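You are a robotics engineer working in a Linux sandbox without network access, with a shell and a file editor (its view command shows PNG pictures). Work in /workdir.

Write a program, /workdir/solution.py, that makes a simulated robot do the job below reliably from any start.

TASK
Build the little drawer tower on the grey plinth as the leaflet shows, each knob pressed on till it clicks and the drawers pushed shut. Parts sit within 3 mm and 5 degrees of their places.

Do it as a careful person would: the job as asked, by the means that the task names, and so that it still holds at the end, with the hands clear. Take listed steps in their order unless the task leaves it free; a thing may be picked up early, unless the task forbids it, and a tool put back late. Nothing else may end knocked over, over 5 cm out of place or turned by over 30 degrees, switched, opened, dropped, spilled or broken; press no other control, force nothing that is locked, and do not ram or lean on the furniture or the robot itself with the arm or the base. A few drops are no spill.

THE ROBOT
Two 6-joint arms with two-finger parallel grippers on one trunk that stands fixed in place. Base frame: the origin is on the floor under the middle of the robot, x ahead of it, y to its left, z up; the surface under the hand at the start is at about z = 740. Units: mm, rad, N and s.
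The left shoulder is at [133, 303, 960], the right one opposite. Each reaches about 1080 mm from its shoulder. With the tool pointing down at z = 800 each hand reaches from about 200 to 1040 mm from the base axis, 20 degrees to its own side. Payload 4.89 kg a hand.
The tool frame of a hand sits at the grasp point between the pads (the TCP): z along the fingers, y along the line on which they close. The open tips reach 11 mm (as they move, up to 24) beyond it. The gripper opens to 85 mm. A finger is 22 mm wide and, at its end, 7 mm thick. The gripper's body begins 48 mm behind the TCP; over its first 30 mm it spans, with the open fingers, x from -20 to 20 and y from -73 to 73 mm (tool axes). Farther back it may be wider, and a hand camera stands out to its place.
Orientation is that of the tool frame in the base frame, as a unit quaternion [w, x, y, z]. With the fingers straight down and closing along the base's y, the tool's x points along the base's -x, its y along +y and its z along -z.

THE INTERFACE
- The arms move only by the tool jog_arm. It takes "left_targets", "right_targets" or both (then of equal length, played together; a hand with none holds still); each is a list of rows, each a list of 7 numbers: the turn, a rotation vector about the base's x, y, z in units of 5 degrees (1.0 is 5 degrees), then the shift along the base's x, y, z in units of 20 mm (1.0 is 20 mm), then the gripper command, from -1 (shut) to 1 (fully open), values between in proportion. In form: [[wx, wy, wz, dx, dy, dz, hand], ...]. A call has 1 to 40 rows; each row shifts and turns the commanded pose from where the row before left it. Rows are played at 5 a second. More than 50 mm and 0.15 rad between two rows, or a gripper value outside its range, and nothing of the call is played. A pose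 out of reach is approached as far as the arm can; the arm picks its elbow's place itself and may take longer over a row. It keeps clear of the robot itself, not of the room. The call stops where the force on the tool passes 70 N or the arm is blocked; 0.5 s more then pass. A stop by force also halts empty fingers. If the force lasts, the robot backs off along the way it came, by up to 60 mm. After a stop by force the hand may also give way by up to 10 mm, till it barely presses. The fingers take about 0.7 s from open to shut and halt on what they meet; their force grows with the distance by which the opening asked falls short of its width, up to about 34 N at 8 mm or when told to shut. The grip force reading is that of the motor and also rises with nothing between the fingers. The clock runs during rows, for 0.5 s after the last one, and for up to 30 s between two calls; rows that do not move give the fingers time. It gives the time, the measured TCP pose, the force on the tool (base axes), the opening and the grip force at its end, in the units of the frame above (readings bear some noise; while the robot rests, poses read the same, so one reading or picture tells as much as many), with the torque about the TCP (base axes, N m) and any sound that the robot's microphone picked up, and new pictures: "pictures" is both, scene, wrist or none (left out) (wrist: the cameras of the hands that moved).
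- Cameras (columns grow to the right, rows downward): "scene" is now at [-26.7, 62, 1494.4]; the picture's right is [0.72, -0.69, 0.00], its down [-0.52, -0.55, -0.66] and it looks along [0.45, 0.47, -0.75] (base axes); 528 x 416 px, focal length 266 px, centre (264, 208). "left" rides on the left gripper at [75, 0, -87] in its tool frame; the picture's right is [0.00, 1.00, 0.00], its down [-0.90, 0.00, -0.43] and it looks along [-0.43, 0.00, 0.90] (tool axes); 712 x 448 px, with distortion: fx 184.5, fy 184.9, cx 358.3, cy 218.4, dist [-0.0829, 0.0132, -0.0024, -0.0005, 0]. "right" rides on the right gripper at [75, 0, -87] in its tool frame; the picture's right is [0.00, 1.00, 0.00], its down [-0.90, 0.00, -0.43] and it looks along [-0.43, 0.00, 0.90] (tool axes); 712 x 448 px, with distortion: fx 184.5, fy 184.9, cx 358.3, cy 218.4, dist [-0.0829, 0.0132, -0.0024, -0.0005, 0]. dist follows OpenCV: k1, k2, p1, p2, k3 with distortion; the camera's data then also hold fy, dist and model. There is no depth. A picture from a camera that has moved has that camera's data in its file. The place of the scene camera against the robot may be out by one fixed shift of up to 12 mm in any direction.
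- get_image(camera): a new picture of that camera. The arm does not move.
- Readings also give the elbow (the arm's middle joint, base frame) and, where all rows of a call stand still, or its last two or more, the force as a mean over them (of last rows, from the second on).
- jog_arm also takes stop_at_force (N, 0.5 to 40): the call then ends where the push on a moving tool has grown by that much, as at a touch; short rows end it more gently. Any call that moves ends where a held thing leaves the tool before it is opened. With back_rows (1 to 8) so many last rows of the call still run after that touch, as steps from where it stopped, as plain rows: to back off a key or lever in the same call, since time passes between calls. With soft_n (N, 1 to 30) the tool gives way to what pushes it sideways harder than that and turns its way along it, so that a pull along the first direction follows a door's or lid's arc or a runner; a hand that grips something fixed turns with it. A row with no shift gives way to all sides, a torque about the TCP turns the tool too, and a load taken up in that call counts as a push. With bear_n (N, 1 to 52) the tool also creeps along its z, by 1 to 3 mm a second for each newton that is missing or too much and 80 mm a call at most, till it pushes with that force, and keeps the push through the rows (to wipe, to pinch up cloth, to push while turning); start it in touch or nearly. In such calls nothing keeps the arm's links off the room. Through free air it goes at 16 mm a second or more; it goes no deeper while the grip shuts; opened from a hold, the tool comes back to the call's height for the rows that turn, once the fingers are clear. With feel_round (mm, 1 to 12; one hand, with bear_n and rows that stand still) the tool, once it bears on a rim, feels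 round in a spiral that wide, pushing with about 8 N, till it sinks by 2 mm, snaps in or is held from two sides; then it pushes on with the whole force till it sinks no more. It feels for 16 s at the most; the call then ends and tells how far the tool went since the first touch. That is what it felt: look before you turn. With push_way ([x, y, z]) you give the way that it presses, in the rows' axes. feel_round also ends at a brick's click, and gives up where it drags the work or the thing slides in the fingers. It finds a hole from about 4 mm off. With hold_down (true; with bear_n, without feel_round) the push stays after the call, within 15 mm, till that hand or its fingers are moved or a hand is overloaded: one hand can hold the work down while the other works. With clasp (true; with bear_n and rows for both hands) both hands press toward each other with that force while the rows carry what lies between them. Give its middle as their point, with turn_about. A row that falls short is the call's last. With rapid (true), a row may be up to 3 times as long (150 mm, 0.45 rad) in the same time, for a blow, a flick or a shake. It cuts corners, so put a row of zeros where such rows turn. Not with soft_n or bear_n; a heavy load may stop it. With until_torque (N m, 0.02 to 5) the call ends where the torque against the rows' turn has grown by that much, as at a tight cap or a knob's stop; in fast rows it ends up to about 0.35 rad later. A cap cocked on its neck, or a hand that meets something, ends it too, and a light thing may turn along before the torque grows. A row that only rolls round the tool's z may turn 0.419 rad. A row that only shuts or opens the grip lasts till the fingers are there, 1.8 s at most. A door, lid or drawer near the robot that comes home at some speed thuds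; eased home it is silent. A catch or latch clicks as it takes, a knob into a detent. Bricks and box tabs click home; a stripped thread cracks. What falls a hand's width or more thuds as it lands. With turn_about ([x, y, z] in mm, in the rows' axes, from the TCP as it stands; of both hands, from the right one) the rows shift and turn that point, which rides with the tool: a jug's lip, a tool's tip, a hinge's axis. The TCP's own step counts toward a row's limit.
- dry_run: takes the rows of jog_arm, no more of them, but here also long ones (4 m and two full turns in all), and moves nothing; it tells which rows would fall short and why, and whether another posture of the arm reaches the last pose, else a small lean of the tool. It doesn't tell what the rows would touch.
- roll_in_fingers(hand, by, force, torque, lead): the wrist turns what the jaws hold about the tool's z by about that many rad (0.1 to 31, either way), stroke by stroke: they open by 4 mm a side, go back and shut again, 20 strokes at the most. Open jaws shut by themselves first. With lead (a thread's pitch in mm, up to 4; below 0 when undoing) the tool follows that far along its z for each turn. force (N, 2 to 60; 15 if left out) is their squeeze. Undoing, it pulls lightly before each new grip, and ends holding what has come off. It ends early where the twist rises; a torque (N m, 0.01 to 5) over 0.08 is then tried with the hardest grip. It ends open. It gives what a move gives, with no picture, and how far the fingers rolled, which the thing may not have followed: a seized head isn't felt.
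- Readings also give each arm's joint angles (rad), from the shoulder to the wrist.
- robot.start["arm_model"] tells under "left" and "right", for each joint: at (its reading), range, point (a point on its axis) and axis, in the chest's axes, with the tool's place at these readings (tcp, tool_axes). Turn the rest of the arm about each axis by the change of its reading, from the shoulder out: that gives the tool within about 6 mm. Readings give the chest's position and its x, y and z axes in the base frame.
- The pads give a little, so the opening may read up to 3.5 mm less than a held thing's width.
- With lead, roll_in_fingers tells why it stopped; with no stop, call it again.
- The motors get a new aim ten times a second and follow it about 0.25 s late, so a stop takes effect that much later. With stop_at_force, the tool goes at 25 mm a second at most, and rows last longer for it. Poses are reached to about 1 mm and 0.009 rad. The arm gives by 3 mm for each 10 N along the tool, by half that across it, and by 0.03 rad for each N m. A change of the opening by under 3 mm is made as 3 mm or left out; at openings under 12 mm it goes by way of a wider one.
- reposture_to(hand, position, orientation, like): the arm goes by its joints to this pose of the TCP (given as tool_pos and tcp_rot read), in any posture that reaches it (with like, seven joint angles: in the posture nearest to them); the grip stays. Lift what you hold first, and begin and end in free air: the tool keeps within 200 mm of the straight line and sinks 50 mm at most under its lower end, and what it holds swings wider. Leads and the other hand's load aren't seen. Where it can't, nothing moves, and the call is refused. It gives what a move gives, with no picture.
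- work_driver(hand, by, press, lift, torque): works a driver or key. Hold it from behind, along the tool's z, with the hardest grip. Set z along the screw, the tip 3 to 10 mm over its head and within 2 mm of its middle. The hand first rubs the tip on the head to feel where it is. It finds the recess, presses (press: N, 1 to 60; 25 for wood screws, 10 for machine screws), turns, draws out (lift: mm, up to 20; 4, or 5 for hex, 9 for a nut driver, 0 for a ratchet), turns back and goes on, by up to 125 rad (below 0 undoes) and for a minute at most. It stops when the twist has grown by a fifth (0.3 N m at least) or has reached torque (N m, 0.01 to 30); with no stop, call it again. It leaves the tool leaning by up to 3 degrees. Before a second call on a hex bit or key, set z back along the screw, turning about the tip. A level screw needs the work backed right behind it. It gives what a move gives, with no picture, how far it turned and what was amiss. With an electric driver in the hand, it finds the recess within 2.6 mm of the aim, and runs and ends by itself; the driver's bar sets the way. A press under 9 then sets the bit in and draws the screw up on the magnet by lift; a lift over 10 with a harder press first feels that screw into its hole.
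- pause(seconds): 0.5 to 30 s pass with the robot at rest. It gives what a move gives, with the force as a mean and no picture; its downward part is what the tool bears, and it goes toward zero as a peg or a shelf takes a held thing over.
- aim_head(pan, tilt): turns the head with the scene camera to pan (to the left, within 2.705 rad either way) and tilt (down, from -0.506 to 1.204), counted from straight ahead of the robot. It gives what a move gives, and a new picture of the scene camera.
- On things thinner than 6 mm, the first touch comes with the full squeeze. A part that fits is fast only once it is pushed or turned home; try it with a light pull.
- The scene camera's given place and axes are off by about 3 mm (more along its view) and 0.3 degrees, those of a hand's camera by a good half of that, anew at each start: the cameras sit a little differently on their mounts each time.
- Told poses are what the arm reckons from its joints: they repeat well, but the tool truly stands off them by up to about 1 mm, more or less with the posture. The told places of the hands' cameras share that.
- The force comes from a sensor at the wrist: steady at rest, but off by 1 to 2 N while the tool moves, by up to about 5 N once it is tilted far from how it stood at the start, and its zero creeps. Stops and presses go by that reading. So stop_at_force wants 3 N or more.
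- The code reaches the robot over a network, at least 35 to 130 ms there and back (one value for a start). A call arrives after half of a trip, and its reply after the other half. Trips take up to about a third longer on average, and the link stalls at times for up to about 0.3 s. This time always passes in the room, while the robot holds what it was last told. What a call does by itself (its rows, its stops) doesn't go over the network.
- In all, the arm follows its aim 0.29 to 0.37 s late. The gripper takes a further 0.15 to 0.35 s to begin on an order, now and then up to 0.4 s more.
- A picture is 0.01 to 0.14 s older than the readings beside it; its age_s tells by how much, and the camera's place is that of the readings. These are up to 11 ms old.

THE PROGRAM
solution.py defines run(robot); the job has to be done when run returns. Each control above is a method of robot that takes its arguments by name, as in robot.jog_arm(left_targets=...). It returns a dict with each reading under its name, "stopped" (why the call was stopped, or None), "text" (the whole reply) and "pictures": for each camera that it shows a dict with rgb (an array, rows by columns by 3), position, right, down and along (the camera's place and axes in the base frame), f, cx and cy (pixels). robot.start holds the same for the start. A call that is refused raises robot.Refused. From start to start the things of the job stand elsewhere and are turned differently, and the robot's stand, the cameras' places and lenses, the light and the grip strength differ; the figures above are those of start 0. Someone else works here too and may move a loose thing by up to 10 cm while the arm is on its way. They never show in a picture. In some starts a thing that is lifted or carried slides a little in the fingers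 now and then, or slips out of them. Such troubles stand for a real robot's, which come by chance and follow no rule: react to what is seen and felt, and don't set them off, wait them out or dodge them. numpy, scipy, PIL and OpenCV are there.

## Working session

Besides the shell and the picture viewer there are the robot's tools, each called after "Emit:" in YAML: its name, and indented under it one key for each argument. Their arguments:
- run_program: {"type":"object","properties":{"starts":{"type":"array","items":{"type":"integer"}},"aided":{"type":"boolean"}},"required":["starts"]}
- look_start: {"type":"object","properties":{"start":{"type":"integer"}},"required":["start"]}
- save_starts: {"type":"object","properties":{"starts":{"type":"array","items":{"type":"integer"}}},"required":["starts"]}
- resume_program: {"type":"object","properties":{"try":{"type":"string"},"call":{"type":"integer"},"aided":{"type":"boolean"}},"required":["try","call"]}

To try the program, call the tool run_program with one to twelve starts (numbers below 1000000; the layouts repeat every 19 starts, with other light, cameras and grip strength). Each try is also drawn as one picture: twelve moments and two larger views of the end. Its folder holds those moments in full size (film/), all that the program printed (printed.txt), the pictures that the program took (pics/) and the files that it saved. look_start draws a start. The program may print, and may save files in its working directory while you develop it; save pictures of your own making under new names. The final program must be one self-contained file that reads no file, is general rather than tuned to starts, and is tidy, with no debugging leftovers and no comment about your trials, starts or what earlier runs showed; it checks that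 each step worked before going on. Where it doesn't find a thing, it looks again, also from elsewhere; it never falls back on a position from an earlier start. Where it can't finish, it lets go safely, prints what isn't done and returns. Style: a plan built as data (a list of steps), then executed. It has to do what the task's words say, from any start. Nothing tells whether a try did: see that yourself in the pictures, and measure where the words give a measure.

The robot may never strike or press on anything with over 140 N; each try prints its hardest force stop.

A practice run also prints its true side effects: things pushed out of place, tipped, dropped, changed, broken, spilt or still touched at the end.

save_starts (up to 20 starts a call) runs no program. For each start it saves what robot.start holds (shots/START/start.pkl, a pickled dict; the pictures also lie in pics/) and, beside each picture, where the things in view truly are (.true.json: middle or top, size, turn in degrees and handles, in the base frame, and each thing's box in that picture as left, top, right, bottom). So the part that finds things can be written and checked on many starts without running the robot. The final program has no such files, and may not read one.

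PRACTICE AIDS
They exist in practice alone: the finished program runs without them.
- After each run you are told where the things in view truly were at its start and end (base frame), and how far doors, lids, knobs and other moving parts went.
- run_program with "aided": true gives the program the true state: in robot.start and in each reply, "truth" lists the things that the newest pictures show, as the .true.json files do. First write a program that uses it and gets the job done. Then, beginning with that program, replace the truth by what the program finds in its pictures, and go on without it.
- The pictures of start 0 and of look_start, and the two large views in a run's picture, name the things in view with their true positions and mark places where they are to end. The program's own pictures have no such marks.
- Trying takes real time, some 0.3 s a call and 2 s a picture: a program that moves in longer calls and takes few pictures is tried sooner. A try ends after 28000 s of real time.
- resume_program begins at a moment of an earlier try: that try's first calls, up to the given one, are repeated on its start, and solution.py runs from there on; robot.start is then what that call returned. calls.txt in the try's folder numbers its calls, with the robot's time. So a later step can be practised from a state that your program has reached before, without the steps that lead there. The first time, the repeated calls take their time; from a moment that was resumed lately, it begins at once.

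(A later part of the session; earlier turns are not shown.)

```bash
cd /workdir && cat src/f_room.py src/g_plan.py
```

```text
# ---------------------------------------------------------------- room to move

LOWEST = np.array([-2.2, -0.55, 0.2, -1.05, 0.55, -3.0])          # joint angles that keep the arm off itself
HIGHEST = np.array([2.2, 1.5, 2.72, 4.6, 2.5, 3.0])
LEVERS = np.array([650.0, 650.0, 500.0, 300.0, 270.0, 130.0])     # about how far a joint moves the hand for each rad
TUCKED = np.array([-0.25, 1.8, 1.55, 1.57])                       # the middle joints of an arm that is drawn in
LINKS = [(0, 1, 62, 3), (1, 2, 70, 2), (2, 3, 50, 7), (3, 4, 58, 3), (4, 5, 58, 3)]     # corners, radius, balls
AMPLE, SAFE = 40.0, 14.0                                          # room that counts as plenty; room kept on the way


def capsule(a, b, radius):
    length = np.linalg.norm(b - a)
    return Solid(aim(b - a + 1e-6, np.array([0.6, 0.5, 0.4]), (a + b) / 2), radius + length / 2 * Z, radius)


def arm_solids(side, q, opening):
    T, corners = posture(side, q)
    hand = [capsule(*carry(T, np.array(ends, float)), radius) for ends, radius in (
        ([(0, 0, -HAND), (0, 0, -100)], 45), ([(-40, 0, -100), (78, 0, -100)], 30), ([(0, -45, -65), (0, 45, -65)], 28),
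        *(([(0, s * (opening / 2 + 15), -35), (0, s * (opening / 2 + 4), 12)], 18) for s in (-1, 1)))]
    return hand + [capsule(corners[i], corners[j], radius + 10) for i, j, radius, _ in LINKS]


@functools.cache
def walls_of(shape):
    """The shape as plain solids."""
    if not shape.hollow:
        return shape.solids
    outer, inner = ([s.pose[:3, 3] - s.half, s.pose[:3, 3] + s.half] for s in (shape.solids[0], shape.hollow))
    walls = [block(*[(outer[end][k], inner[end][k]) if k == axis else (outer[0][k], outer[1][k]) for k in range(3)])
             for axis in range(3) for end in (0, 1) if abs(outer[end][axis] - inner[end][axis]) > 0.5]
    return walls + shape.solids[1:]


@functools.cache
def skin(shape):
    """Points all over the box around the shape."""
    grid = np.array(list(itertools.product(*(np.linspace(-1, 1, 2 + int(h / 12)) for h in shape.half))))
    return shape.middle + shape.half * grid[np.abs(grid).max(1) > 0.99]


class Obstacles:
    def __init__(self, solids):
        poses, half, self.rounding = (np.array(column, np.float32) for column in zip(*solids))
        self.axes, self.centres = poses[:, :3, :3], poses[:, :3, 3]
        self.span = np.einsum('mij,mj->mi', np.abs(self.axes), half)
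        self.core = np.maximum(half - self.rounding[:, None], 0)

    def gaps(self, points, radii=0.0):
        """The room between each ball and the nearest obstacle, at most AMPLE."""
        if points.size > 30000 and len(points) > 1:
            return np.concatenate([self.gaps(half, radii) for half in np.array_split(points, 2)])
        flat = points.reshape(-1, 3).astype(np.float32)
        radii = np.broadcast_to(np.float32(radii), points.shape[:-1]).ravel()
        i, j = np.nonzero(flat[:, 2, None] - radii[:, None] < self.centres[:, 2] + self.span[:, 2] + AMPLE)
        for k in range(3):
            near = np.abs(flat[i, k] - self.centres[j, k]) < self.span[j, k] + radii[i] + AMPLE
            i, j = i[near], j[near]
        beyond = np.abs(np.einsum('ni,nij->nj', flat[i] - self.centres[j], self.axes[j])) - self.core[j]
        distance = np.linalg.norm(np.maximum(beyond, 0), axis=1) + np.minimum(beyond.max(1), 0)
        gaps = np.full(len(flat), AMPLE, np.float32)
        np.minimum.at(gaps, i, distance - self.rounding[j] - radii[i])
        return gaps.reshape(points.shape[:-1])


def ease(side, q):
    """How far postures are from the joints' limits and from touching the arm itself, roughly in rad."""
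    T, corners = posture(side, np.nan_to_num(q))
    hand = carry(T, np.array([(0, 0, 0), (0, 0, -100), LENS]))

    def distance(a, b):
        a, along = a[..., None, :], (b - a)[..., None, :]
        s = np.clip(np.sum((hand - a) * along, -1) / np.sum(along ** 2, -1), 0, 1)
        return np.linalg.norm(hand - a - s[..., None] * along, axis=-1)

    base = MOUNT * MIRROR[side]
    own = np.concatenate([distance(corners[..., 0, :], corners[..., 1, :]) - (220, 160, 160),
                          distance(base - 250 * Z, base + 60 * Z) - (260, 200, 200),
                          distance(corners[..., 2, :], corners[..., 3, :]) - (150, 135, 120)], -1)
    limits = np.concatenate([q - LOWEST, HIGHEST - q, 3.3 - q[..., 1:2] - q[..., 2:3], own / 100], -1)
    return np.nan_to_num(limits.min(-1), nan=-1.0)


def room(side, q, opening, obstacles):
    """The room around each ball of the fingers, and around each of the rest of the hand and the arm."""
    T, corners = posture(side, q)
    fingers, rest = hand_balls(opening)
    arm = [corners[..., i, :] * (1 - s) + corners[..., j, :] * s
           for i, j, _, count in LINKS for s in np.arange(1, count + 1) / count]
    points = np.concatenate([carry(T, fingers[:, :3]), carry(T, rest[:, :3]), np.stack(arm, -2)], -2)
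    radii = np.concatenate([fingers[:, 3], rest[:, 3] + 1, [r + 10 for *_, r, count in LINKS for _ in range(count)]])
    gaps = obstacles.gaps(points, radii)
    return gaps[..., :len(fingers)], gaps[..., len(fingers):]


def strain(side, paths, opening, obstacles):
    """A cost for each short path of tool poses: low with room and easy joints, infinite where it cannot be gone."""
    q = joints_for(side, paths)
    slack = ease(side, q).min(-1)
    good = (slack > 0) & (np.abs(np.diff(q, axis=-2)).max((-1, -2), initial=0) < 1.2)
    cost = np.full(good.shape, np.inf)
    if good.any():
        fingers, rest = (gaps.min(1) for gaps in room(side, q[good], opening, obstacles))
        tight = 0.5 * np.sum(np.exp(-np.abs(rest) / 7) - math.exp(-AMPLE / 7), 1) + 2 * np.exp(-slack[good] / 0.1)
        cost[good] = np.where((fingers.min(1) > -1) & (rest.min(1) > 0), tight, np.inf)
    return cost


def route(side, start, end, opening, obstacles, load=None):
    """Postures to pass between two postures, or None. load: points of what the hand holds, in the tool's axes."""
    def gap(q):
        least = np.hstack(room(side, q, opening, obstacles)).min(1)
        if load is not None:
            least = np.minimum(least, obstacles.gaps(carry(posture(side, q)[0], load)).min(-1))
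        return least

    def length(a, b):
        return np.linalg.norm((a - b) * LEVERS, axis=-1)

    ends = np.array([start, end])
    gaps, slack = gap(ends), min(ease(side, ends).min(), 0.02) - 0.02

    def free(q):
        needed = np.minimum(np.min(gaps - 1.5 + 0.08 * length(q[:, None], ends), 1), SAFE)
        return (gap(q) >= needed) & (ease(side, q) >= slack)

    def passable(a, b):
        return free(np.linspace(a, b, 3 + int(length(a, b) / 22))).all()

    if passable(start, end):
        return [start, end]
    for count, spread in ((80, 60.0), (400, 160.0)):
        share = np.clip(CHANCE.uniform(-0.4, 1.4, (count, 1)), 0, 1)
        q = start + share * (end - start) + CHANCE.normal(size=(count, 6)) * spread * CHANCE.random((count, 1)) / LEVERS
        q[::4, 1:5] += CHANCE.random((count // 4, 1)) * (TUCKED - q[::4, 1:5])
        q = joints_for(side, shift(CHANCE.uniform(0, 150 + spread, (count, 1)) * Z) @ posture(side, q)[0])
        q = q[np.isfinite(q).all(1)]
        nodes = np.vstack([ends, q[free(q)]])
        lengths, known = length(nodes[:, None], nodes) + 80, set()
        for _ in range(count * 3):
            before = dijkstra(lengths, indices=1, return_predecessors=True)[1]
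            path = [0]
            while path[-1] not in (1, -9999):
                path.append(before[path[-1]])
            if path[-1] != 1:
                break
            for i, j in set(zip(path, path[1:])) - known:
                if not passable(nodes[i], nodes[j]):
                    lengths[i, j] = lengths[j, i] = np.inf
                    break
                known.add((i, j))
            else:
                return list(nodes[path])
    return None


# ---------------------------------------------------------------- grips and strokes

Grips = namedtuple('Grips', 'poses costs opening width')       # tool poses in a part's axes
Way = namedtuple('Way', 'cost side grips grip origin goal')    # with the part's pose as it is taken and as it is left
Step = namedtuple('Step', 'action part level needs')           # needs: the part that must be in the tower before

SIDES, OTHER = ('left', 'right'), {'left': 'right', 'right': 'left'}
BACK, LIFT = shift([-70 * Z, -35 * Z, 0 * Z]), shift(70 * Z)
PAD, PINCH, STRADDLE = 11.0, 24.0, 36.0               # half a finger's width; openings around a wall and a knob
SHUT, PROUD = -55.7, 50.0                             # y of a shut drawer's front; how far it stands out when let go
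TILTS = (0, 15, -15, 30, -30, 40, -40, 50, -50, 58, -58)


def clear_grips(shape, poses, costs, opening, width):
    balls = np.vstack(hand_balls(opening))
    gaps = Obstacles(walls_of(shape)).gaps(carry(np.array(poses)[:, None] @ BACK, balls[:, :3]), balls[:, 3])
    clear = gaps.min((1, 2)) > -0.5
    return Grips(np.array(poses)[clear], np.array(costs)[clear], opening, width)


def reaching(rim, down, along, tilt, flip, depth, width=0.0):
    """The tool with its fingertips this deep beyond a point on a rim, tilted along the rim."""
    cos, sin, _ = heading(tilt)
    return aim(along * sin + down * cos, flip * along, rim + (depth - PAD * abs(sin)) * down) @ shift(-fingertip(width) * Z)


def rim_grips(shape, offsets, depths, tilts=TILTS, walls=slice(4)):
    """Pinches on the walls of an open box."""
    poses, costs = [], []
    for wall in (w for w in walls_of(shape)[walls] if w.half[2] > 2):
        along = Y if wall.half[0] < 2 else X
        for offset, depth, tilt, flip in itertools.product(offsets, depths, tilts, (-1, 1)):
            poses.append(reaching(wall.pose[:3, 3] + offset * along + wall.half[2] * Z, -Z, along, tilt, flip, depth))
            costs.append(0.3 * (tilt / 45) ** 2 + 0.3 * (offset / 35) ** 2 + (depths[0] - depth) / 25)
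    return clear_grips(shape, poses, costs, PINCH, 2 * walls_of(shape)[0].half[0])


def corner_grips():
    """Grips across a drawer's height at its front corners."""
    choices = list(itertools.product((-39, 39), TILTS[:7], (-1, 1)))
    poses = [reaching(np.array([x, 0, DRAWER_HEIGHT / 2]), Y, X, tilt, flip, 24, DRAWER_HEIGHT) for x, tilt, flip in choices]
    return clear_grips(DRAWER, poses, [0.4 * (tilt / 45) ** 2 for _, tilt, _ in choices], 58.0, DRAWER_HEIGHT)


def pointings(choices, opening, width):
    """The tool at an angle to the z axis, the foremost corner of its fingertips at a place: (angle, place, cost)."""
    poses, costs = [], []
    for (angle, place, cost), flip in itertools.product(choices, (1, -1)):
        T = turn(Y, -angle) @ aim(-Z, flip * X)
        poses.append(shift(place - carry(T, np.array([[-flip * PAD * (angle > 0), 0, fingertip(width)]]))[0]) @ T)
        costs.append(cost + 1.0 * (flip < 0 < width))
    return Grips(np.array(poses), np.array(costs), opening, width)


def placed(grips, frames):
    """The same grips in each of the frames."""
    poses = (frames[:, None] @ grips.poses).reshape(-1, 4, 4)
    return grips._replace(poses=poses, costs=np.tile(grips.costs, len(frames)))


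GRIPS = {                                             # those with which a part can be built in
    FRAME: rim_grips(FRAME, (0, -25, 25), (24,)),
    TOP: rim_grips(TOP, (0, -30, 30), (11.5,)),
    DRAWER: rim_grips(DRAWER, (-18,), (25, 18), (30, 38, 45), slice(2)),
    KNOB: pointings([(45, (0, 0, 2.5), 0), (30, (-2.7, 0, 2.5), 0.3), (60, (2.7, 0, 2.5), 0.3), (60, (-2, 0, 2.5), 1)],
                    STRADDLE, 21.0),
}
SPARE_GRIPS = {                                       # others, with which it can be moved or turned over
    DRAWER: [corner_grips(), rim_grips(DRAWER, (0, -20, 20), (24,)),
             placed(pointings([(45, (-1.5, 0, 1.2), 2)], PINCH, 5.6), aim(-Y, np.array([Z, -Z]), (0, 0, 20.4)))],
    KNOB: [placed(GRIPS[KNOB], shift([16.5 * Z]) @ turn(X, 180))],
}
PUSHES = pointings([(45, (0, 0, 0), 0), (30, (0, 0, 0), 0.1), (55, (0, 0, 0), 0.1)], STRADDLE, STRADDLE)
HOLDS = pointings([(angle, (-x, 0, 13), (angle / 55) ** 2 + x / 50) for angle in (0, 20, 40, 55) for x in (0, 20)], 0, 0)
STROKES = {                                           # a part's way to its seat, in the seat's axes
    FRAME: shift([30 * Z, 0 * Z]),
    TOP: shift([30 * Z, 0 * Z]),
    DRAWER: shift([(0, -distance, 1.8) for distance in (DRAWER_LENGTH + 22, 90, PROUD)]),
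    KNOB: shift([30 * Z, 0 * Z]),
}
PLAY = {                                              # mm and degrees: how far from its place a part is sought, and may be
    FRAME: (((1, 1, 2.5), (2, 2, 1)), (3, 2.5)),
    TOP: (((1, 1, 2.5), (2, 2, 1)), (3, 2.5)),
    DRAWER: (((1, 5, 2), (3, 1, 1)), (15, 8)),
    KNOB: ((1.5, 1), (4, 5)),
}


def seat(shape, level):
    """Where a part belongs, in the tower's axes."""
    floor = PLINTH_HEIGHT + STOREY * level
    if shape is KNOB:
        return aim(-Y, -Z, (0, SHUT, floor + FLOOR + DRAWER_HEIGHT / 2))
    return shift((0, SHUT, floor + FLOOR) if shape is DRAWER else (0, 0, floor))


def alike(name, T):
    """All the poses that are the same as T for this thing."""
    return T @ turn(Z, np.arange(0, 360, kind_of(name).period or 22.5))


def fitting(side, frames, stroke, grips, obstacles, after=np.eye(4)):
    """The cost of each grip in each of the frames, along the stroke and back out."""
    tools = frames[:, None, None] @ stroke @ grips.poses[:, None]
    return strain(side, np.concatenate([after @ tools, tools[:, :, -1:] @ BACK[::-1]], 2), grips.opening, obstacles)


def some(grips, which):
    return grips._replace(poses=grips.poses[which], costs=grips.costs[which])


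# ---------------------------------------------------------------- what is known of the desk

TRAYS = ['frame tray', 'drawer tray']


class World:
    """The poses of the loose things, and the tower with the parts that are built into it."""

    def __init__(self):
        self.loose, self.built, self.tower, self.parked = {}, {}, np.eye(4), {}
        self.bounds = [block((-600, 2000), (-1500, 1800), (0, DESK_HEIGHT)), rod(-60, 0, (700, 1650), 130)]

    def copy(self):
        other = World()
        other.__dict__.update(self.__dict__, loose=dict(self.loose), built=dict(self.built))
        return other

    def things(self, without=()):
        poses = {**self.loose, **{name: self.tower @ T for name, T in self.built.items()}}
        return [(shape_of(name), T) for name, T in poses.items() if name not in without]

    def solids(self, without=()):
        solids = [s for shape, T in self.things(without) for s in moved(walls_of(shape), T)]
        if 'leaflet' in self.loose:
            board = LEAFLET.solids[0]
            solids += moved([board._replace(half=board.half + 6), block((-215, 215), (50, 105), (0, 265))],
                            self.loose['leaflet'])
        return solids + self.bounds

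    def obstacles(self, side, without=(), other=None, more=()):
        """What one arm must keep clear of; other: the other arm as solids, if it is not parked."""
< truncated lines 301-305 >
...loose[name]) for name in names], 0)

    def footprint(self, names):
        return np.vstack([carry(self.loose[name], shape_of(name).corners) for name in names])

    def fence(self):
        """Bounds the room a little beyond the outermost things on the sides away from the robot; picks parking places."""
        trays, spread = self.footprint(TRAYS), self.footprint(TRAYS + ['leaflet'])
        for quarter in range(4):
            T = turn(Z, bearing(self.loose['frame tray'][:3, 0]) + 90 * quarter)
            edge, bases = (spread @ T[:3, 0]).max(), max(MOUNT * MIRROR[side] @ T[:3, 0] for side in SIDES)
            wall = max((trays @ T[:3, 0]).max() + 190, edge + 20, bases + 340)
            if edge > bases:
                self.bounds = self.bounds + moved([block((edge + 15, 3000), (-3000, 3000), (0, DESK_HEIGHT + 115)),
                                                   block((wall, 3000), (-3000, 3000), (0, 3000))], T)
        for side in SIDES:
            out = heading(np.arange(70, -30, -10)) * MIRROR[side]
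            T = aim(-Z + 0 * out, -out, MOUNT * MIRROR[side] + 400 * out + 180 * Z)
            costs = strain(side, T[:, None], FULL_OPENING, Obstacles(self.solids())) + 0.02 * np.arange(len(T))
            self.parked[side] = joints_for(side, T[costs.argmin()])

    def floor_under(self, points):
        """The height of the desk or tray under each point."""
        heights = np.full(points.shape[:-1], DESK_HEIGHT)
        for name in set(TRAYS) & set(self.loose):
            local = carry(inverse(self.loose[name]), points)
            heights[np.all(np.abs(local[..., :2]) < shape_of(name).half[:2], -1)] += TRAY_FLOOR
        return heights

    def settled(self, name, T):
        """The pose put level on the desk or a tray, if it is nearly so."""
        shape = shape_of(name)
        up = np.round(T[2, :3]) @ T[:3, :3].T
        level = pose(Rotation.from_rotvec(np.cross(up, Z)).as_matrix(), centre_of(shape, T))
        level = level @ shift(-centre_of(shape, T)) @ T
        corners = carry(level, shape.corners)
        floors = self.floor_under(corners)
        sink = floors[0] - corners[:, 2].min()
        return shift(sink * Z) @ level if up[2] > 0.998 and np.ptp(floors) == 0 and abs(sink) < 3.5 else T

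    def free_for(self, name, poses, gap):
        """At which of the poses a part stands on the desk between the known things, this far from them."""
        points = carry(poses, skin(shape_of(name)))
        within = Delaunay(self.footprint(TRAYS + ['leaflet'])[:, :2]).find_simplex(points[..., :2]) >= 0
        points[..., 2] = np.maximum(points[..., 2], points[..., 2].min(-1, keepdims=True) + gap + 1)
        return within.all(-1) & (Obstacles(self.solids([name])).gaps(points).min(-1) > gap)

    def free_lane(self, site):
        """Whether the plinth can be slid from where it is to the site, whichever way round."""
        return self.free_for('plinth', between(self.nearest_end(site), site, 20, 12)[1:], 2.0).all()

    def nearest_end(self, site):
        ends = alike('plinth', self.tower)
        return ends[apart(ends, site)[1].argmin()]

    def on_tower(self, name, T):
        """The pose lowered to the height of the tower's pegs."""
        summit = carry(self.tower, self.stack().corners)[:, 2].max() - PEG / 2
        return shift((summit - carry(T, shape_of(name).corners)[:, 2].min()) * Z) @ T

    def build(self, name, level):
        self.loose.pop(name, None)
        self.built[name] = seat(shape_of(name), level)

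    def adopt(self, step):
        """Counts a loose part as built in if it is found in its place, a drawer if it lies well inside its bay."""
        name, shape = step.part, shape_of(step.part)
        goals, now = alike(name, seat(shape, step.level)), inverse(self.tower) @ self.loose[name]
        mm, degrees = apart(goals, now)
        if shape is DRAWER:
            mm = np.linalg.norm(carry(inverse(goals) @ now, DRAWER_LENGTH * Y[None])[:, 0] * (1, 0.06, 1), axis=1)
        near = {FRAME: (2.5 * (step.level > 0), 2.5), TOP: (2.5, 2.5), DRAWER: (5.5, 12), KNOB: (5, 25)}[shape]
        if np.any((mm < near[0]) & (degrees < near[1])):
            self.build(name, step.level)
            self.built[name][1, 3] = now[1, 3] if shape is DRAWER else self.built[name][1, 3]
        return name in self.built

    def stack(self, without=()):
        return Stack([(shape_of(name), T) for name, T in self.built.items() if name not in without])

    def picks(self, name, side, grips):
        """For each grip, the cost of taking up a loose part with it, and the pose of the part to go by."""
        origins = alike(name, self.loose[name])
        costs = fitting(side, origins, np.eye(4)[None], grips, self.obstacles(side, [name]), LIFT)
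        return costs.min(0) + grips.costs, origins[costs.argmin(0)]

    def placings(self, name, side, grips, goals, stroke):
        """The grips with which a part can go along the stroke to one of the goals, with their costs and goals."""
        gaps = Obstacles(self.solids([name, *self.built])).gaps(carry(goals[:, None] @ stroke, skin(shape_of(name))))
        costs = np.full((len(goals), len(grips.poses)), np.inf)
        clear = gaps.min((1, 2)) > -2
        if clear.any() and costs.size:
            costs[clear] = fitting(side, goals[clear], stroke, grips, self.obstacles(side, [name]))
        good = np.isfinite(costs.min(0))
        return some(grips._replace(costs=grips.costs + costs.min(0)), good), goals[costs.argmin(0)[good]]

    def ways(self, name, goals, stroke, choice=None):
        """Ways to bring a part along the stroke to one of the goals, best first; choice: (side, grips) pairs."""
        ways = []
        for side, grips in choice or [(side, GRIPS[shape_of(name)]) for side in SIDES]:
            grips, ends = self.placings(name, side, grips, goals, stroke)
            if len(ends):
                costs, origins = self.picks(name, side, grips) if name in self.loose else (grips.costs, ends)
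                ways += [Way(cost, side, grips, *rest) for cost, *rest in zip(costs, grips.poses, origins, ends)]
        return sorted((way for way in ways if way.cost < np.inf), key=first)

    def homing(self, step, site):
        """The goals and the stroke of a step. The first frame, once seated, slides the plinth to the site."""
        shape = shape_of(step.part)
        if shape is FRAME and step.level == 0:
            slide = between(self.nearest_end(site), site, 20, 12) @ seat(FRAME, 0)
            return slide[:1], np.vstack([STROKES[FRAME], inverse(slide[0]) @ slide[:len(slide) * self.free_lane(site)]])
        goals = alike(step.part, self.tower @ seat(shape, step.level))
        return goals[goals[:, 2, 0] < -0.3] if shape is KNOB else goals, STROKES[shape]

    def nudge(self, side, frame, distance, grips, without=(), other=None):
        """The best way for an empty hand to come along the frame's z: its cost, and the tool's last pose in the frame."""
        rolls = turn(Z, np.arange(0, 360, 22.5))
        costs = grips.costs + fitting(side, frame @ rolls, shift([distance * Z, 0 * Z]), grips,
                                      self.obstacles(side, without, other))
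        roll, grip = np.unravel_index(costs.argmin(), costs.shape)
        return costs[roll, grip], rolls[roll] @ grips.poses[grip]

    def standing_out(self, name):
        """How far from its bay a hand has to begin in order to push a drawer."""
        return max(SHUT - self.built[name][1, 3], PROUD) + 15

    def push(self, side, step):
        return self.nudge(side, self.tower @ seat(KNOB, step.level), self.standing_out(step.part), PUSHES,
                          [step.part, *(name for name in self.built if shape_of(name) is KNOB)])

    def hold(self, side, tool):
        """How the other hand best holds the tower down while this one presses a knob on, ending at this pose."""
        q = joints_for(side, shift(np.outer([0, -60], self.tower[:3, 1])) @ tool)
        presser = [s for each in q if np.isfinite(each).all() for s in arm_solids(side, each, STRADDLE)]
        return self.nudge(OTHER[side], self.tower @ seat(TOP, 3), 30, HOLDS, other=presser)

    def with_hold(self, ways):
        """The best of the ways to press a knob on, counting the hold that goes with each."""
        best = [way for side in SIDES for way in [w for w in ways if w.side == side][:2]]
        best = [way._replace(cost=way.cost + self.hold(way.side, way.goal @ way.grip)[0]) for way in best]
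        return sorted((way for way in best if way.cost < np.inf), key=first)

    def free_places(self, name, rest, near):
        """Poses around a place at which a part can rest, out of the lane in front of the tower."""
        spots = near * (1, 1, 0) + grid(range(-480, 481, 40), range(-480, 481, 40), [0])
        spots[:, 2] = self.floor_under(spots)
        spots = spots[Obstacles(self.solids([name])).gaps(spots + 25 * Z) > 15]
        poses = (shift(spots)[:, None] @ turn(Z, np.arange(0, 360, 20.0)) @ rest).reshape(-1, 4, 4)
        crowded = self.copy()
        crowded.bounds = self.bounds + moved([block((-110, 110), (-330, 0), (0, 200))], self.tower)
        return poses[crowded.free_for(name, poses, 25.0 if shape_of(name) is KNOB else 12.0)]

    def stopover(self, name, near, onward=None, choice=None):
        """A way to set a part down in a free place, from where one of the onward (side, grips) can take it; or None."""
        sort = kind_of(name)
        if not choice:
            kinds = [GRIPS[sort.shape], *SPARE_GRIPS.get(sort.shape, [])]
            choice = [(side, some(grips, np.isfinite(self.picks(name, side, grips)[0])))
                      for grips in kinds for side in SIDES]
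        for rest in sort.rests:
            usable = [(side, some(grips, (rest @ grips.poses)[:, 2, 2] < -0.2)) for side, grips in choice]
            if not any(len(grips.poses) for _, grips in usable):
                continue
            poses = self.free_places(name, rest, near)
            costs = np.full(len(poses), np.inf if onward else 0.0)
            for side, grips in onward or ():
                grips = some(grips, (rest @ grips.poses)[:, 2, 2] < -0.2)
                grips = some(grips, np.argsort(grips.costs)[:6])
                if len(grips.poses) and len(poses):
                    picks = fitting(side, poses, np.eye(4)[None], grips, self.obstacles(side, [name]), LIFT)
                    costs = np.minimum(costs, (picks + grips.costs).min(1))
            costs += np.linalg.norm(poses[:, :3, 3] - near, axis=1) / 400
            ways = []
            for k in np.argsort(costs)[:min(np.isfinite(costs).sum(), 300)]:
                stroke = inverse(poses[k]) @ shift([40 * Z, 0 * Z]) @ poses[k]
                found = self.ways(name, alike(name, poses[k]), stroke, usable)
                ways += [way._replace(cost=way.cost + costs[k]) for way in found[:1]]
                if len(ways) == 10:
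                    break
            if ways:
                return min(ways, key=first)
        return None


# ---------------------------------------------------------------- the plan

FRAMES, KNOBS = ([f'{name} {n}' for n in (1, 2, 3)] for name in ('frame', 'knob'))
DRAWERS = ['pink drawer', 'teal drawer', 'purple drawer']     # from the bottom up, as the leaflet shows them
PARTS = [*FRAMES, 'top', *DRAWERS, *KNOBS]


def make_plan(world):
    """The job as a list of steps in the leaflet's order. Of like parts, one that is in no other's way goes last."""
    def in_turn(names):
        def cost(order):
            rest, total = world.copy(), 0
            for name in order:
                total += min(5, *(rest.picks(name, side, GRIPS[shape_of(name)])[0].min() for side in SIDES))
                del rest.loose[name]
            return total
        return min(itertools.permutations(names), key=cost)

    storeys, drawers = ['plinth', *in_turn(FRAMES), 'top'], [(name, DRAWERS.index(name)) for name in in_turn(DRAWERS)]
    plan = [Step('stack', name, level, storeys[level]) for level, name in enumerate(storeys[1:])]
    for name, level in drawers:
        plan += [Step('slide in', name, level, 'top'), Step('push shut', name, level, name)]
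    plan += [Step('press on', name, level, DRAWERS[level]) for level, name in enumerate(KNOBS)]
    return plan + [Step('push shut', name, level, name) for name, level in drawers]


def choose_site(world, plan):
    """The pose for the tower at which all steps go best, as near as may be to where the plinth lies."""
    stages, stage = [], world.copy()
    for step in dict.fromkeys(plan):
        grips, choice, base = GRIPS[shape_of(step.part)], [], np.inf
        for side in SIDES if step.part in stage.loose else ():
            costs = stage.picks(step.part, side, grips)[0]
            choice.append((side, some(grips, np.argsort(costs)[:min(np.isfinite(costs).sum(), 24)])))
            base = min(base, costs.min())
        stages.append((step, stage.copy(), choice, base))
        stage.build(step.part, step.level)

    def cost_of(site, step, stage, choice, base):
        stage, grips = stage.copy(), GRIPS[shape_of(step.part)]
        stage.tower = stage.tower if step is plan[0] else site
        if step.action == 'push shut':
            return min(stage.push(side, step)[0] for side in SIDES)
        goals, stroke = stage.homing(step, site)
        if step is plan[0] and len(stroke) == len(STROKES[FRAME]):
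            return np.inf
        if base == np.inf:
            return min(stage.placings(step.part, side, grips, goals, stroke)[0].costs.min(initial=np.inf) for side in SIDES)
        ways = stage.ways(step.part, goals, stroke, choice)
        ways = stage.with_hold(ways) if step.action == 'press on' else ways
        return ways[0].cost - base if ways else np.inf

    offsets = np.array(list(itertools.product(*[np.arange(-240, 241, 40)] * 2, [0])))
    sites = (shift(offsets)[:, None] @ world.tower @ turn(Z, np.arange(0, 360, 12.0))).reshape(-1, 4, 4)
    mm, degrees = apart(sites, world.tower)
    degrees = np.minimum(degrees, 180 - degrees)
    moving = mm / 100 + degrees / 60 + 0.3 * (mm + degrees > 1) + 1.5 * ((mm > 45) | (degrees > 27))
    free = world.free_for('plinth', sites, 5.0) | (moving < 0.01)
    best, least = world.tower, np.inf
    for site, total in sorted(zip(sites[free], moving[free]), key=lambda pair: pair[1]):
        costs = []
        for entry in stages:
            if total + sum(costs) >= least or sum(costs) == np.inf:
                stages.insert(0, stages.pop(int(np.argmax(costs or [0]))))
                break
            costs.append(cost_of(site, *entry))
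        if len(costs) == len(stages) and total + sum(costs) < least:
            best, least = site, total + sum(costs)
    DBG.update(sites=free.sum(), least=least, parts=[(e[0].part, round(float(cost_of(best, *e)), 1)) for e in stages])  #DBG
    return best
DBG = {}  #DBG
```

```bash
cd /workdir && cat src/h_arm.py; sed -n 1,200p src/i_build.py
```

```text
# ---------------------------------------------------------------- moving an arm

class Setback(Exception):
    """Something did not go as it should."""


class Arm:
    """One arm with its gripper and camera. `pose` is as measured; `target` is where the last row aimed."""

    def __init__(self, robot, side, doubts):
        self.robot, self.side = robot, side
        self.doubts = doubts                          # where it notes a part that slips out, or a touch by the hand
        self.part = self.grip = self.taken = None     # the part held; the tool's pose in its axes; the Way of taking it
        self.sure = True                              # whether that grip can be trusted
        self.clicked = False                          # whether a click was heard since this was last cleared
        self.note(robot.start)
        self.target, self.opening = self.pose, self.width
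        self.picture = robot.start['pictures'][side]
        self.lens = inverse(self.pose) @ camera_pose(self.picture)
        view = self.view(self.pose)
        fingers = fit(view.pads, self.pose, [view], 2.5, 0.1, axes=self.pose[:3, :3])
        if fingers.support > 0.5:
            self.lens = inverse(fingers.pose) @ view.camera

    def note(self, reply):
        w, x, y, z = reply[f'{self.side}_tcp_rot']
        self.pose = pose(Rotation.from_quat([x, y, z, w]).as_matrix(), reply[f'{self.side}_tool_pos'])
        self.width = reply[f'{self.side}_gripper_width']
        self.force = np.array(reply[f'{self.side}_contact_force'])
        self.clicked |= bool(re.search('^heard.*(snap|click)', reply.get('text', ''), re.MULTILINE))

    @property
    def joints(self):
        near = joints_for(self.side, shift(np.outer([0, -3, -10], unit(self.target[:3, 3]))) @ self.target)
        return near[np.isfinite(near).all(1).argmax()]

    @property
    def held(self):
        """The pose of the part in the hand."""
        return self.pose @ inverse(self.grip)

    def solids(self):
        solids = arm_solids(self.side, self.joints, self.width)
        return solids + (moved(walls_of(shape_of(self.part)), self.held) if self.part else [])

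    def play(self, poses, **options):
        """Goes through the poses, one in each row. Returns whether the arm went all the way."""
        poses = np.concatenate([self.target[None], poses])
        turns, shifts = twist(poses[:-1], poses[1:])
        hand = np.full(len(turns), min(2 * self.opening / FULL_OPENING - 1, 1))
        rows = np.column_stack([np.degrees(turns) / 5, shifts / 20, hand])
        for some_rows in np.array_split(rows, math.ceil(len(rows) / 40)):
            try:
                reply = self.robot.jog_arm(**{f'{self.side}_targets': some_rows.tolist()}, **options)
            except self.robot.Refused as refusal:
                self.target = self.pose
                raise Setback(f'a move was refused ({refusal})') from None
            self.note(reply)
            if reply['stopped']:
                break
        turn_off, shift_off = twist(poses[-1], self.pose)
        self.target = self.pose
        if not reply['stopped'] and np.linalg.norm(shift_off) < 1.5:      # half of a small miss is the joints' play
            self.target = pose(Rotation.from_rotvec(-turn_off / 2).as_matrix() @ self.pose[:3, :3],
                               self.pose[:3, 3] - shift_off / 2)
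        if self.part and self.width < 0.4 * self.taken.grips.width:
            name, self.part = self.part, None
            self.doubts[name] = self.held
            raise Setback(f'the {name} slipped out of the fingers')
        return not reply['stopped']

    def rest(self, rows, **options):
        return self.play(np.array([self.target] * rows), **options)

    def shut_to(self, opening):
        self.opening = opening
        self.rest(5)

    def go(self, poses):
        """Goes through the poses and makes sure that the hand has come to the last one, without touching anything."""
        way = np.concatenate([self.target[None], poses])
        went = self.play(poses)
        if not went or np.linalg.norm(self.force) > 10:
            self.doubts['hand'] = self.pose
            row = apart(way, self.pose)[0].argmin()
            earlier = np.flatnonzero(apart(way[:row], self.pose)[0] > 30) if row else []
            self.play(between(self.target, way[max(earlier, default=0)])[1:])
            raise Setback(f'the {self.side} hand was stopped on its way')
        if 2 < apart(self.pose, poses[-1])[0] < 25:
            self.play(between(self.target, poses[-1])[[-1, -1]])
        mm, degrees = apart(self.pose, poses[-1])
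        if mm > 4 or degrees > 2:
            raise Setback(f'the {self.side} hand did not arrive')

    def straight(self, *goals, step=25.0):
        legs = [between(a, b, step, 5.0)[1:] for a, b in zip([self.target, *goals], goals)]
        self.go(np.concatenate([rows for leg in legs for rows in (leg, leg[-1:])]))

    def follow(self, postures):
        legs = []
        for a, b in zip(postures, postures[1:]):
            fine = posture(self.side, np.linspace(a, b, 41))[0]
            mm, degrees = apart(fine[:-1], fine[1:])
            leg = posture(self.side, np.linspace(a, b, 2 + int(40 * max(mm.max() / 40, degrees.max() / 7.5))))[0]
            legs += [leg[1:], leg[-1:], leg[-1:]]
        self.go(np.concatenate(legs))

    def feel(self, goal, newtons, step=4.0):
        """Goes straight toward the goal until it is there or meets this much force. Returns the way left."""
        self.play(between(self.target, goal, step)[1:], stop_at_force=newtons)
        return apart(self.pose, goal)[0]

    def grasp(self, name, way, goal):
        """Shuts the fingers on a part, and opens them again unless both the width and a picture bear the grip out."""
        self.shut_to(0.0)
        off, width = inverse(goal) @ self.pose, way.grips.width
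        log('   width', self.width, 'at', show(off))  #DBG
        if max(width - 4, width / 2) < self.width < width + 3:
            grip = way.grip @ shift(off[:3, 3] * (1, 0, 1)) @ turn(Y, math.degrees(twist(np.eye(4), off)[0][1]))
            self.part, self.taken, self.sure = name, way._replace(grip=grip), True
            self.look()
        if not (self.part and self.sure):
            self.part = None
            self.shut_to(way.grips.opening)

    def release(self):
        """Opens the fingers and draws them back."""
        self.part = None
        self.shut_to(self.taken.grips.opening)
        self.straight(self.target @ BACK[0], step=15.0)

    def hold(self):
        """The present grip as the only choice for the planner."""
        return [(self.side, self.taken.grips._replace(poses=self.grip[None], costs=np.zeros(1)))]

    def view(self, tool):
        """The last picture with the geometry that it has when the tool is at this pose."""
        view = View(self.picture, tool, self.lens, self.width)
        view.load = [(shape_of(self.part), tool @ inverse(self.grip))] if self.part else []
        return view

    def look(self):
        self.picture = self.robot.get_image(camera=self.side)['pictures'][self.side]
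        if self.part:
            self.gauge()
        return self.view(self.pose)

    def gauge(self):
        """Measures how the part lies in the fingers: much as it was taken, unless the picture shows that it slid."""
        shape, view = shape_of(self.part), View(self.picture, self.pose, self.lens, self.width)
        guess = self.pose @ inverse(self.taken.grip)
        axes = aim(self.pose[:3, 1], centre_of(shape, guess) - view.eye)[:3, :3]
        shows = 0.05 if shape is KNOB else 1.0        # the picture tells neither a knob's distance nor its lean
        best, *others = (fit(shape, guess, [view], (mm * shows, mm, 0.08), (0.1, 0.1, degrees * shows), (), axes, rounds)
                         for mm, degrees, rounds in ((0.7, 0.2, 3), (4, 5, 4), (9, 14, 6)))
        for found in others:
            slide = np.abs(carry(found.pose, shape.corners) - carry(best.pose, shape.corners)).max()
            if found.support > best.support + (0.05 if slide > 2 else 0.12):
                log('   SLID', f'{best.support:.2f} {found.support:.2f}', show(inverse(self.pose) @ found.pose @ self.taken.grip))  #DBG
                best, self.taken = found, self.taken._replace(grip=inverse(found.pose) @ self.pose)
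        log('   in hand', self.part, f'{best.support:.2f}', [round(float(f.support), 2) for f in others], round(best.seen), 'off', show(self.taken.grip @ inverse(self.pose) @ best.pose), 'w', self.width)  #DBG
        self.grip, self.sure = inverse(best.pose) @ self.pose, self.sure and best.support > 0.4


# ---------------------------------------------------------------- getting about and looking

SURVEY = [('left', (450, 600), 10), ('left', (720, 330), 15), ('left', (620, 120), 15),
          ('right', (560, -250), 10), ('right', (680, 20), 15)]   # side, place of the hand, its tilt outward
OVERHEAD = 1100.0                                     # a height for the hand that is above all things
AHEAD = np.array([720.0, 320.0, DESK_HEIGHT])         # the middle of what the arms can reach


class Scout:
    """Moves the arms clear of all things, and keeps the world up to date with what their cameras show."""

    def __init__(self, robot):
        self.doubts = {}                              # what has to be looked at again, with its last known pose
        self.arms = {side: Arm(robot, side, self.doubts) for side in SIDES}
        self.world = World()
        self.unseen = []                              # room that is not known to be free
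        self.busy = SIDES[0]                          # the side whose arm worked last
        self.tries = 0                                # how often the present step has gone wrong

    def obstacles(self, arm):
        return Obstacles(self.world.solids() + self.arms[OTHER[arm.side]].solids() + self.unseen)

    def travel(self, arm, goal, opening=None):
        load = carry(inverse(arm.grip), skin(shape_of(arm.part))) if arm.part else None
        if opening is not None and opening < arm.opening - 1:
            arm.shut_to(opening)
        end = joints_for(arm.side, goal)
        widest = max(arm.width, opening or 0)
        path = np.isfinite(end).all() and route(arm.side, arm.joints, end, widest, self.obstacles(arm), load)
        if not path:
            raise Setback(f'there is no free way for the {arm.side} hand')
        if opening is not None and opening > arm.opening + 1:
            arm.opening = opening
        arm.follow(path)

    def park(self, side):
        arm, goal = self.arms[side], posture(side, self.world.parked[side])[0]
        if apart(arm.target, goal)[0] > 5:
            self.travel(arm, goal)

    def use(self, side):
        self.park(OTHER[side])
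        self.busy = side
        return self.arms[side]

    def whim(self, count):
        """Random costs that grow with the tries, so that what went wrong is not done in just the same way again."""
        return CHANCE.random(count) * min(self.tries, 4) / 4

    def glance(self, point, distance, earlier):
        """A picture of the point from above, from another place than the earlier ones."""
        tilts, azimuths, rolls = grid((0, 17, 34), range(0, 360, 45), range(0, 360, 45)).T
        rays = heading(azimuths) * heading(tilts)[:, 1:2] - Z * heading(tilts)[:, :1]
        eyes = point - distance * rays
        tools = aim(rays, heading(rolls), eyes) @ turn(Y, 8) @ shift(-LENS)
        sameness = sum(3 * np.exp(-np.sum((eyes - view.eye) ** 2, 1) / (0.55 * distance) ** 2) for view in earlier)
        offers = []
        for side, arm in self.arms.items():
            obstacles = self.world.obstacles(side, more=self.unseen)
            costs = strain(side, tools[:, None], arm.width, obstacles) + sameness + tilts / 60 + self.whim(len(tools))
            costs += np.linalg.norm(np.nan_to_num(joints_for(side, tools) - arm.joints) * LEVERS, axis=1) / 900
            if arm.part:
                load = carry(tools @ inverse(arm.grip), skin(shape_of(arm.part)))
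                costs += np.where(obstacles.gaps(load).min(1) < SAFE, np.inf, 2)
            offers.append((costs.min(), arm, tools[costs.argmin()]))
        cost, arm, tool = min(offers, key=first)
        if cost == np.inf:
            return []
        self.travel(self.use(arm.side), tool)
        return [arm.look()]

    def find(self, names, views, centre, radius, distance, looks, hints=()):
        """Finds loose things around a centre, looking from other places while some are missing. Returns the views.

        Things for which there are hints have gone astray, and may lie in any way.
        """
        world, near, middle = self.world, [], np.append(centre[:2], DESK_HEIGHT + 30)
        for attempt in range(4):
            for aside in heading(CHANCE.uniform(0, 360) + 120 * np.arange(3 if attempt else looks)):
                near += self.glance(middle + aside * radius * attempt / 4, distance, near)
            mess = min(1 + attempt, 2) if hints else attempt // 3
            found = recognise(names, views + near, centre, radius * (1 + attempt / 3), world.things(names), mess, hints)
            if len(found) == len(names):
                break
        world.loose.update(found)
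        for name in found:
            self.doubts.pop(name, None)
        return views + near

    def survey(self):
        """Looks over the whole desk from high up, then closer at the parts."""
        world, views = World(), []
        self.world, self.unseen = world, [block((420, 2000), (-1500, 1800), (0, OVERHEAD - 70))]
        for arm in self.arms.values():
            arm.straight(shift((OVERHEAD - arm.target[2, 3]) * Z) @ arm.target)
            world.parked[arm.side] = joints_for(arm.side, aim(-Z, -X, (450, 480, OVERHEAD) * MIRROR[arm.side]))
        for side, place, tilt in SURVEY:
            place = np.append(place + 40 * self.whim(2), OVERHEAD)
            self.travel(self.use(side), aim(-Z, MOUNT * MIRROR[side] - place, place) @ turn(Y, -tilt))
            views.append(self.arms[side].look())

        def seek(names, centre, *search):
            views[:] = self.find(names, views, centre, *search)
            missing = [name for name in names if name not in world.loose and name not in KNOBS]
            if missing:
                raise Setback('did not find: ' + ', '.join(missing))

        seek(DRAWERS, AHEAD - 150 * Y, 480, 450, 0)
        seek(['drawer tray'], world.middle(DRAWERS), 160, 450, 0)
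        seek(['frame tray'], AHEAD + 200 * Y, 480, 450, 0)
        seek(['plinth'], world.middle(TRAYS), 200, 450, 0)
        seek(['leaflet'], world.middle(['plinth']), 520, 450, 0)
        world.fence()
        self.unseen = [block((230, 2000), (-1500, 1800), (0, DESK_HEIGHT + 135))]
        seek(DRAWERS + KNOBS, world.middle(['drawer tray']), 270, 290, 3)
        seek(['plinth'], world.middle(['plinth']), 60, 240, 1)
        seek(FRAMES + ['top'], world.middle(['frame tray']), 220, 270, 3)
        self.unseen = []
        self.doubts.clear()
        self.doubts.update({name: world.loose['drawer tray'] for name in KNOBS if name not in world.loose})
        world.tower = world.settled('plinth', world.loose.pop('plinth'))
        world.built['plinth'] = np.eye(4)

    def look_over(self, place):
        """Sees what has moved around a place, and looks for the parts there that are astray."""
        world, doubts, views = self.world, self.doubts, []

        def near(T):
            return np.linalg.norm(T[:2, 3] - place[:2, 3]) < 220

        for _ in range(3):
            views += self.glance(np.append(place[:2, 3], DESK_HEIGHT + 30), 300, views)
        if not views:
            raise Setback('there is no place to look from')
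        if near(world.tower):
            T = find_tower(world.stack(), world.tower, views, world.things([*world.built, *doubts]))
            world.tower = aim(Z, T[:3, 0], (*T[:2, 3], world.tower[2, 3]))
        for name in PARTS:
            if name in world.loose and name not in doubts and near(world.loose[name]):
                score, T = inspect(kind_of(name), world.loose[name], views, world.things([name, *doubts]))
                log('   still there?', name, round(score, 2), show(inverse(world.loose[name]) @ T))  #DBG
                (world.loose if score > kind_of(name).doubtful + 0.08 else doubts)[name] = T
        for name in [name for name in doubts if name not in PARTS and near(doubts[name])]:
            del doubts[name]
        astray = [name for name in doubts if near(doubts[name])]
        if astray:
            hints = [(name, T) for name in astray for T in (doubts[name], world.on_tower(name, doubts[name]))]
            self.find(astray, views, place[:3, 3], 170 + 10 * self.tries, 300, 0, hints)
        for name in astray: log('  refound', name, *((show(world.loose[name]), true_error(name, world.loose[name])) if name not in doubts else ['NO']))  #DBG

    def sharpen(self, name, view):
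        """Measures a loose part in a near view."""
        world, shape = self.world, shape_of(name)
        others = neighbours(shape, world.loose[name], world.things([name]))
        found = fit(shape, world.loose[name], [view], (3, 3, 1.5), (1.5, 1.5, 2.5), others)
        level = world.settled(name, found.pose)
        if level is not found.pose:
            found = fit(shape, level, [view], (1, 1, 0.4), (0.2, 0.2, 1), others)
        log('   sharpen', name, f'{found.support:.2f}', round(found.seen), 'change', show(inverse(world.loose[name]) @ found.pose), true_error(name, found.pose))  #DBG
        if found.support < 0.47 - 0.02 * self.tries:
            raise Setback(f'the {name} is not where it was')
        world.loose[name] = found.pose

    def measure_tower(self, view, without=(), mm=2.5):
        """Measures where the tower stands, by all its parts but those named. Returns how far it has gone back."""
        world, shape = self.world, self.world.stack(without)
        others = neighbours(shape, world.tower, world.things(set(world.built) - set(without)))
        upright = aim(Z, world.tower[:3, 0], world.tower[:3, 3])
        found, wide = (fit(shape, upright, [view], (off, off, 0.8), (0.15, 0.15, min(0.6 * off, 4)), others)
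                       for off in (mm, 9))
        log('   tower', f'{found.support:.2f} {wide.support:.2f}', round(found.seen), 'change', show(inverse(world.tower) @ found.pose), show(inverse(world.tower) @ wide.pose) if wide.support > found.support + 0.04 else '', true_error('plinth', found.pose))  #DBG
        if wide.support > found.support + 0.04 and apart(wide.pose, found.pose)[0] > 2:
            found = wide
        change = (inverse(world.tower) @ found.pose)[:3, 3]
        if found.support < 0.42 - 0.015 * self.tries or np.linalg.norm(change) > 12:
            self.doubts['tower'] = world.tower
            raise Setback('the tower is not where it was')
        world.tower = found.pose
        return change[1]

    def measure_part(self, name, view, mm, degrees):
        """Measures a part of the tower. Returns the fit, with the pose in the tower's axes."""
        world = self.world
        found = fit(shape_of(name), world.tower @ world.built[name], [view], mm, degrees, world.things([name]),
                    world.tower[:3, :3])
        log('   check', name, f'{found.support:.2f}', round(found.seen), show(inverse(world.tower @ world.built[name]) @ found.pose), found.spread.round(2))  #DBG
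        return found._replace(pose=inverse(world.tower) @ found.pose)

    def in_place(self, name, view):
        """Whether a view shows a part in the tower where it should be."""
        world, sort = self.world, kind_of(name)
        self.measure_tower(view, [name] * (len(world.built) > 2))
        sought, allowed = PLAY[sort.shape]
        found = self.measure_part(name, view, *sought)
        colour = coverage(sort.shape, world.tower @ found.pose, [view], sort.likeness, world.things([name]))
        log('   colour', round(colour, 2))  #DBG
        return (found.support * min(colour / 0.6, 1) > 0.4
                and np.all(np.less(apart(found.pose, world.built[name]), allowed)))
```

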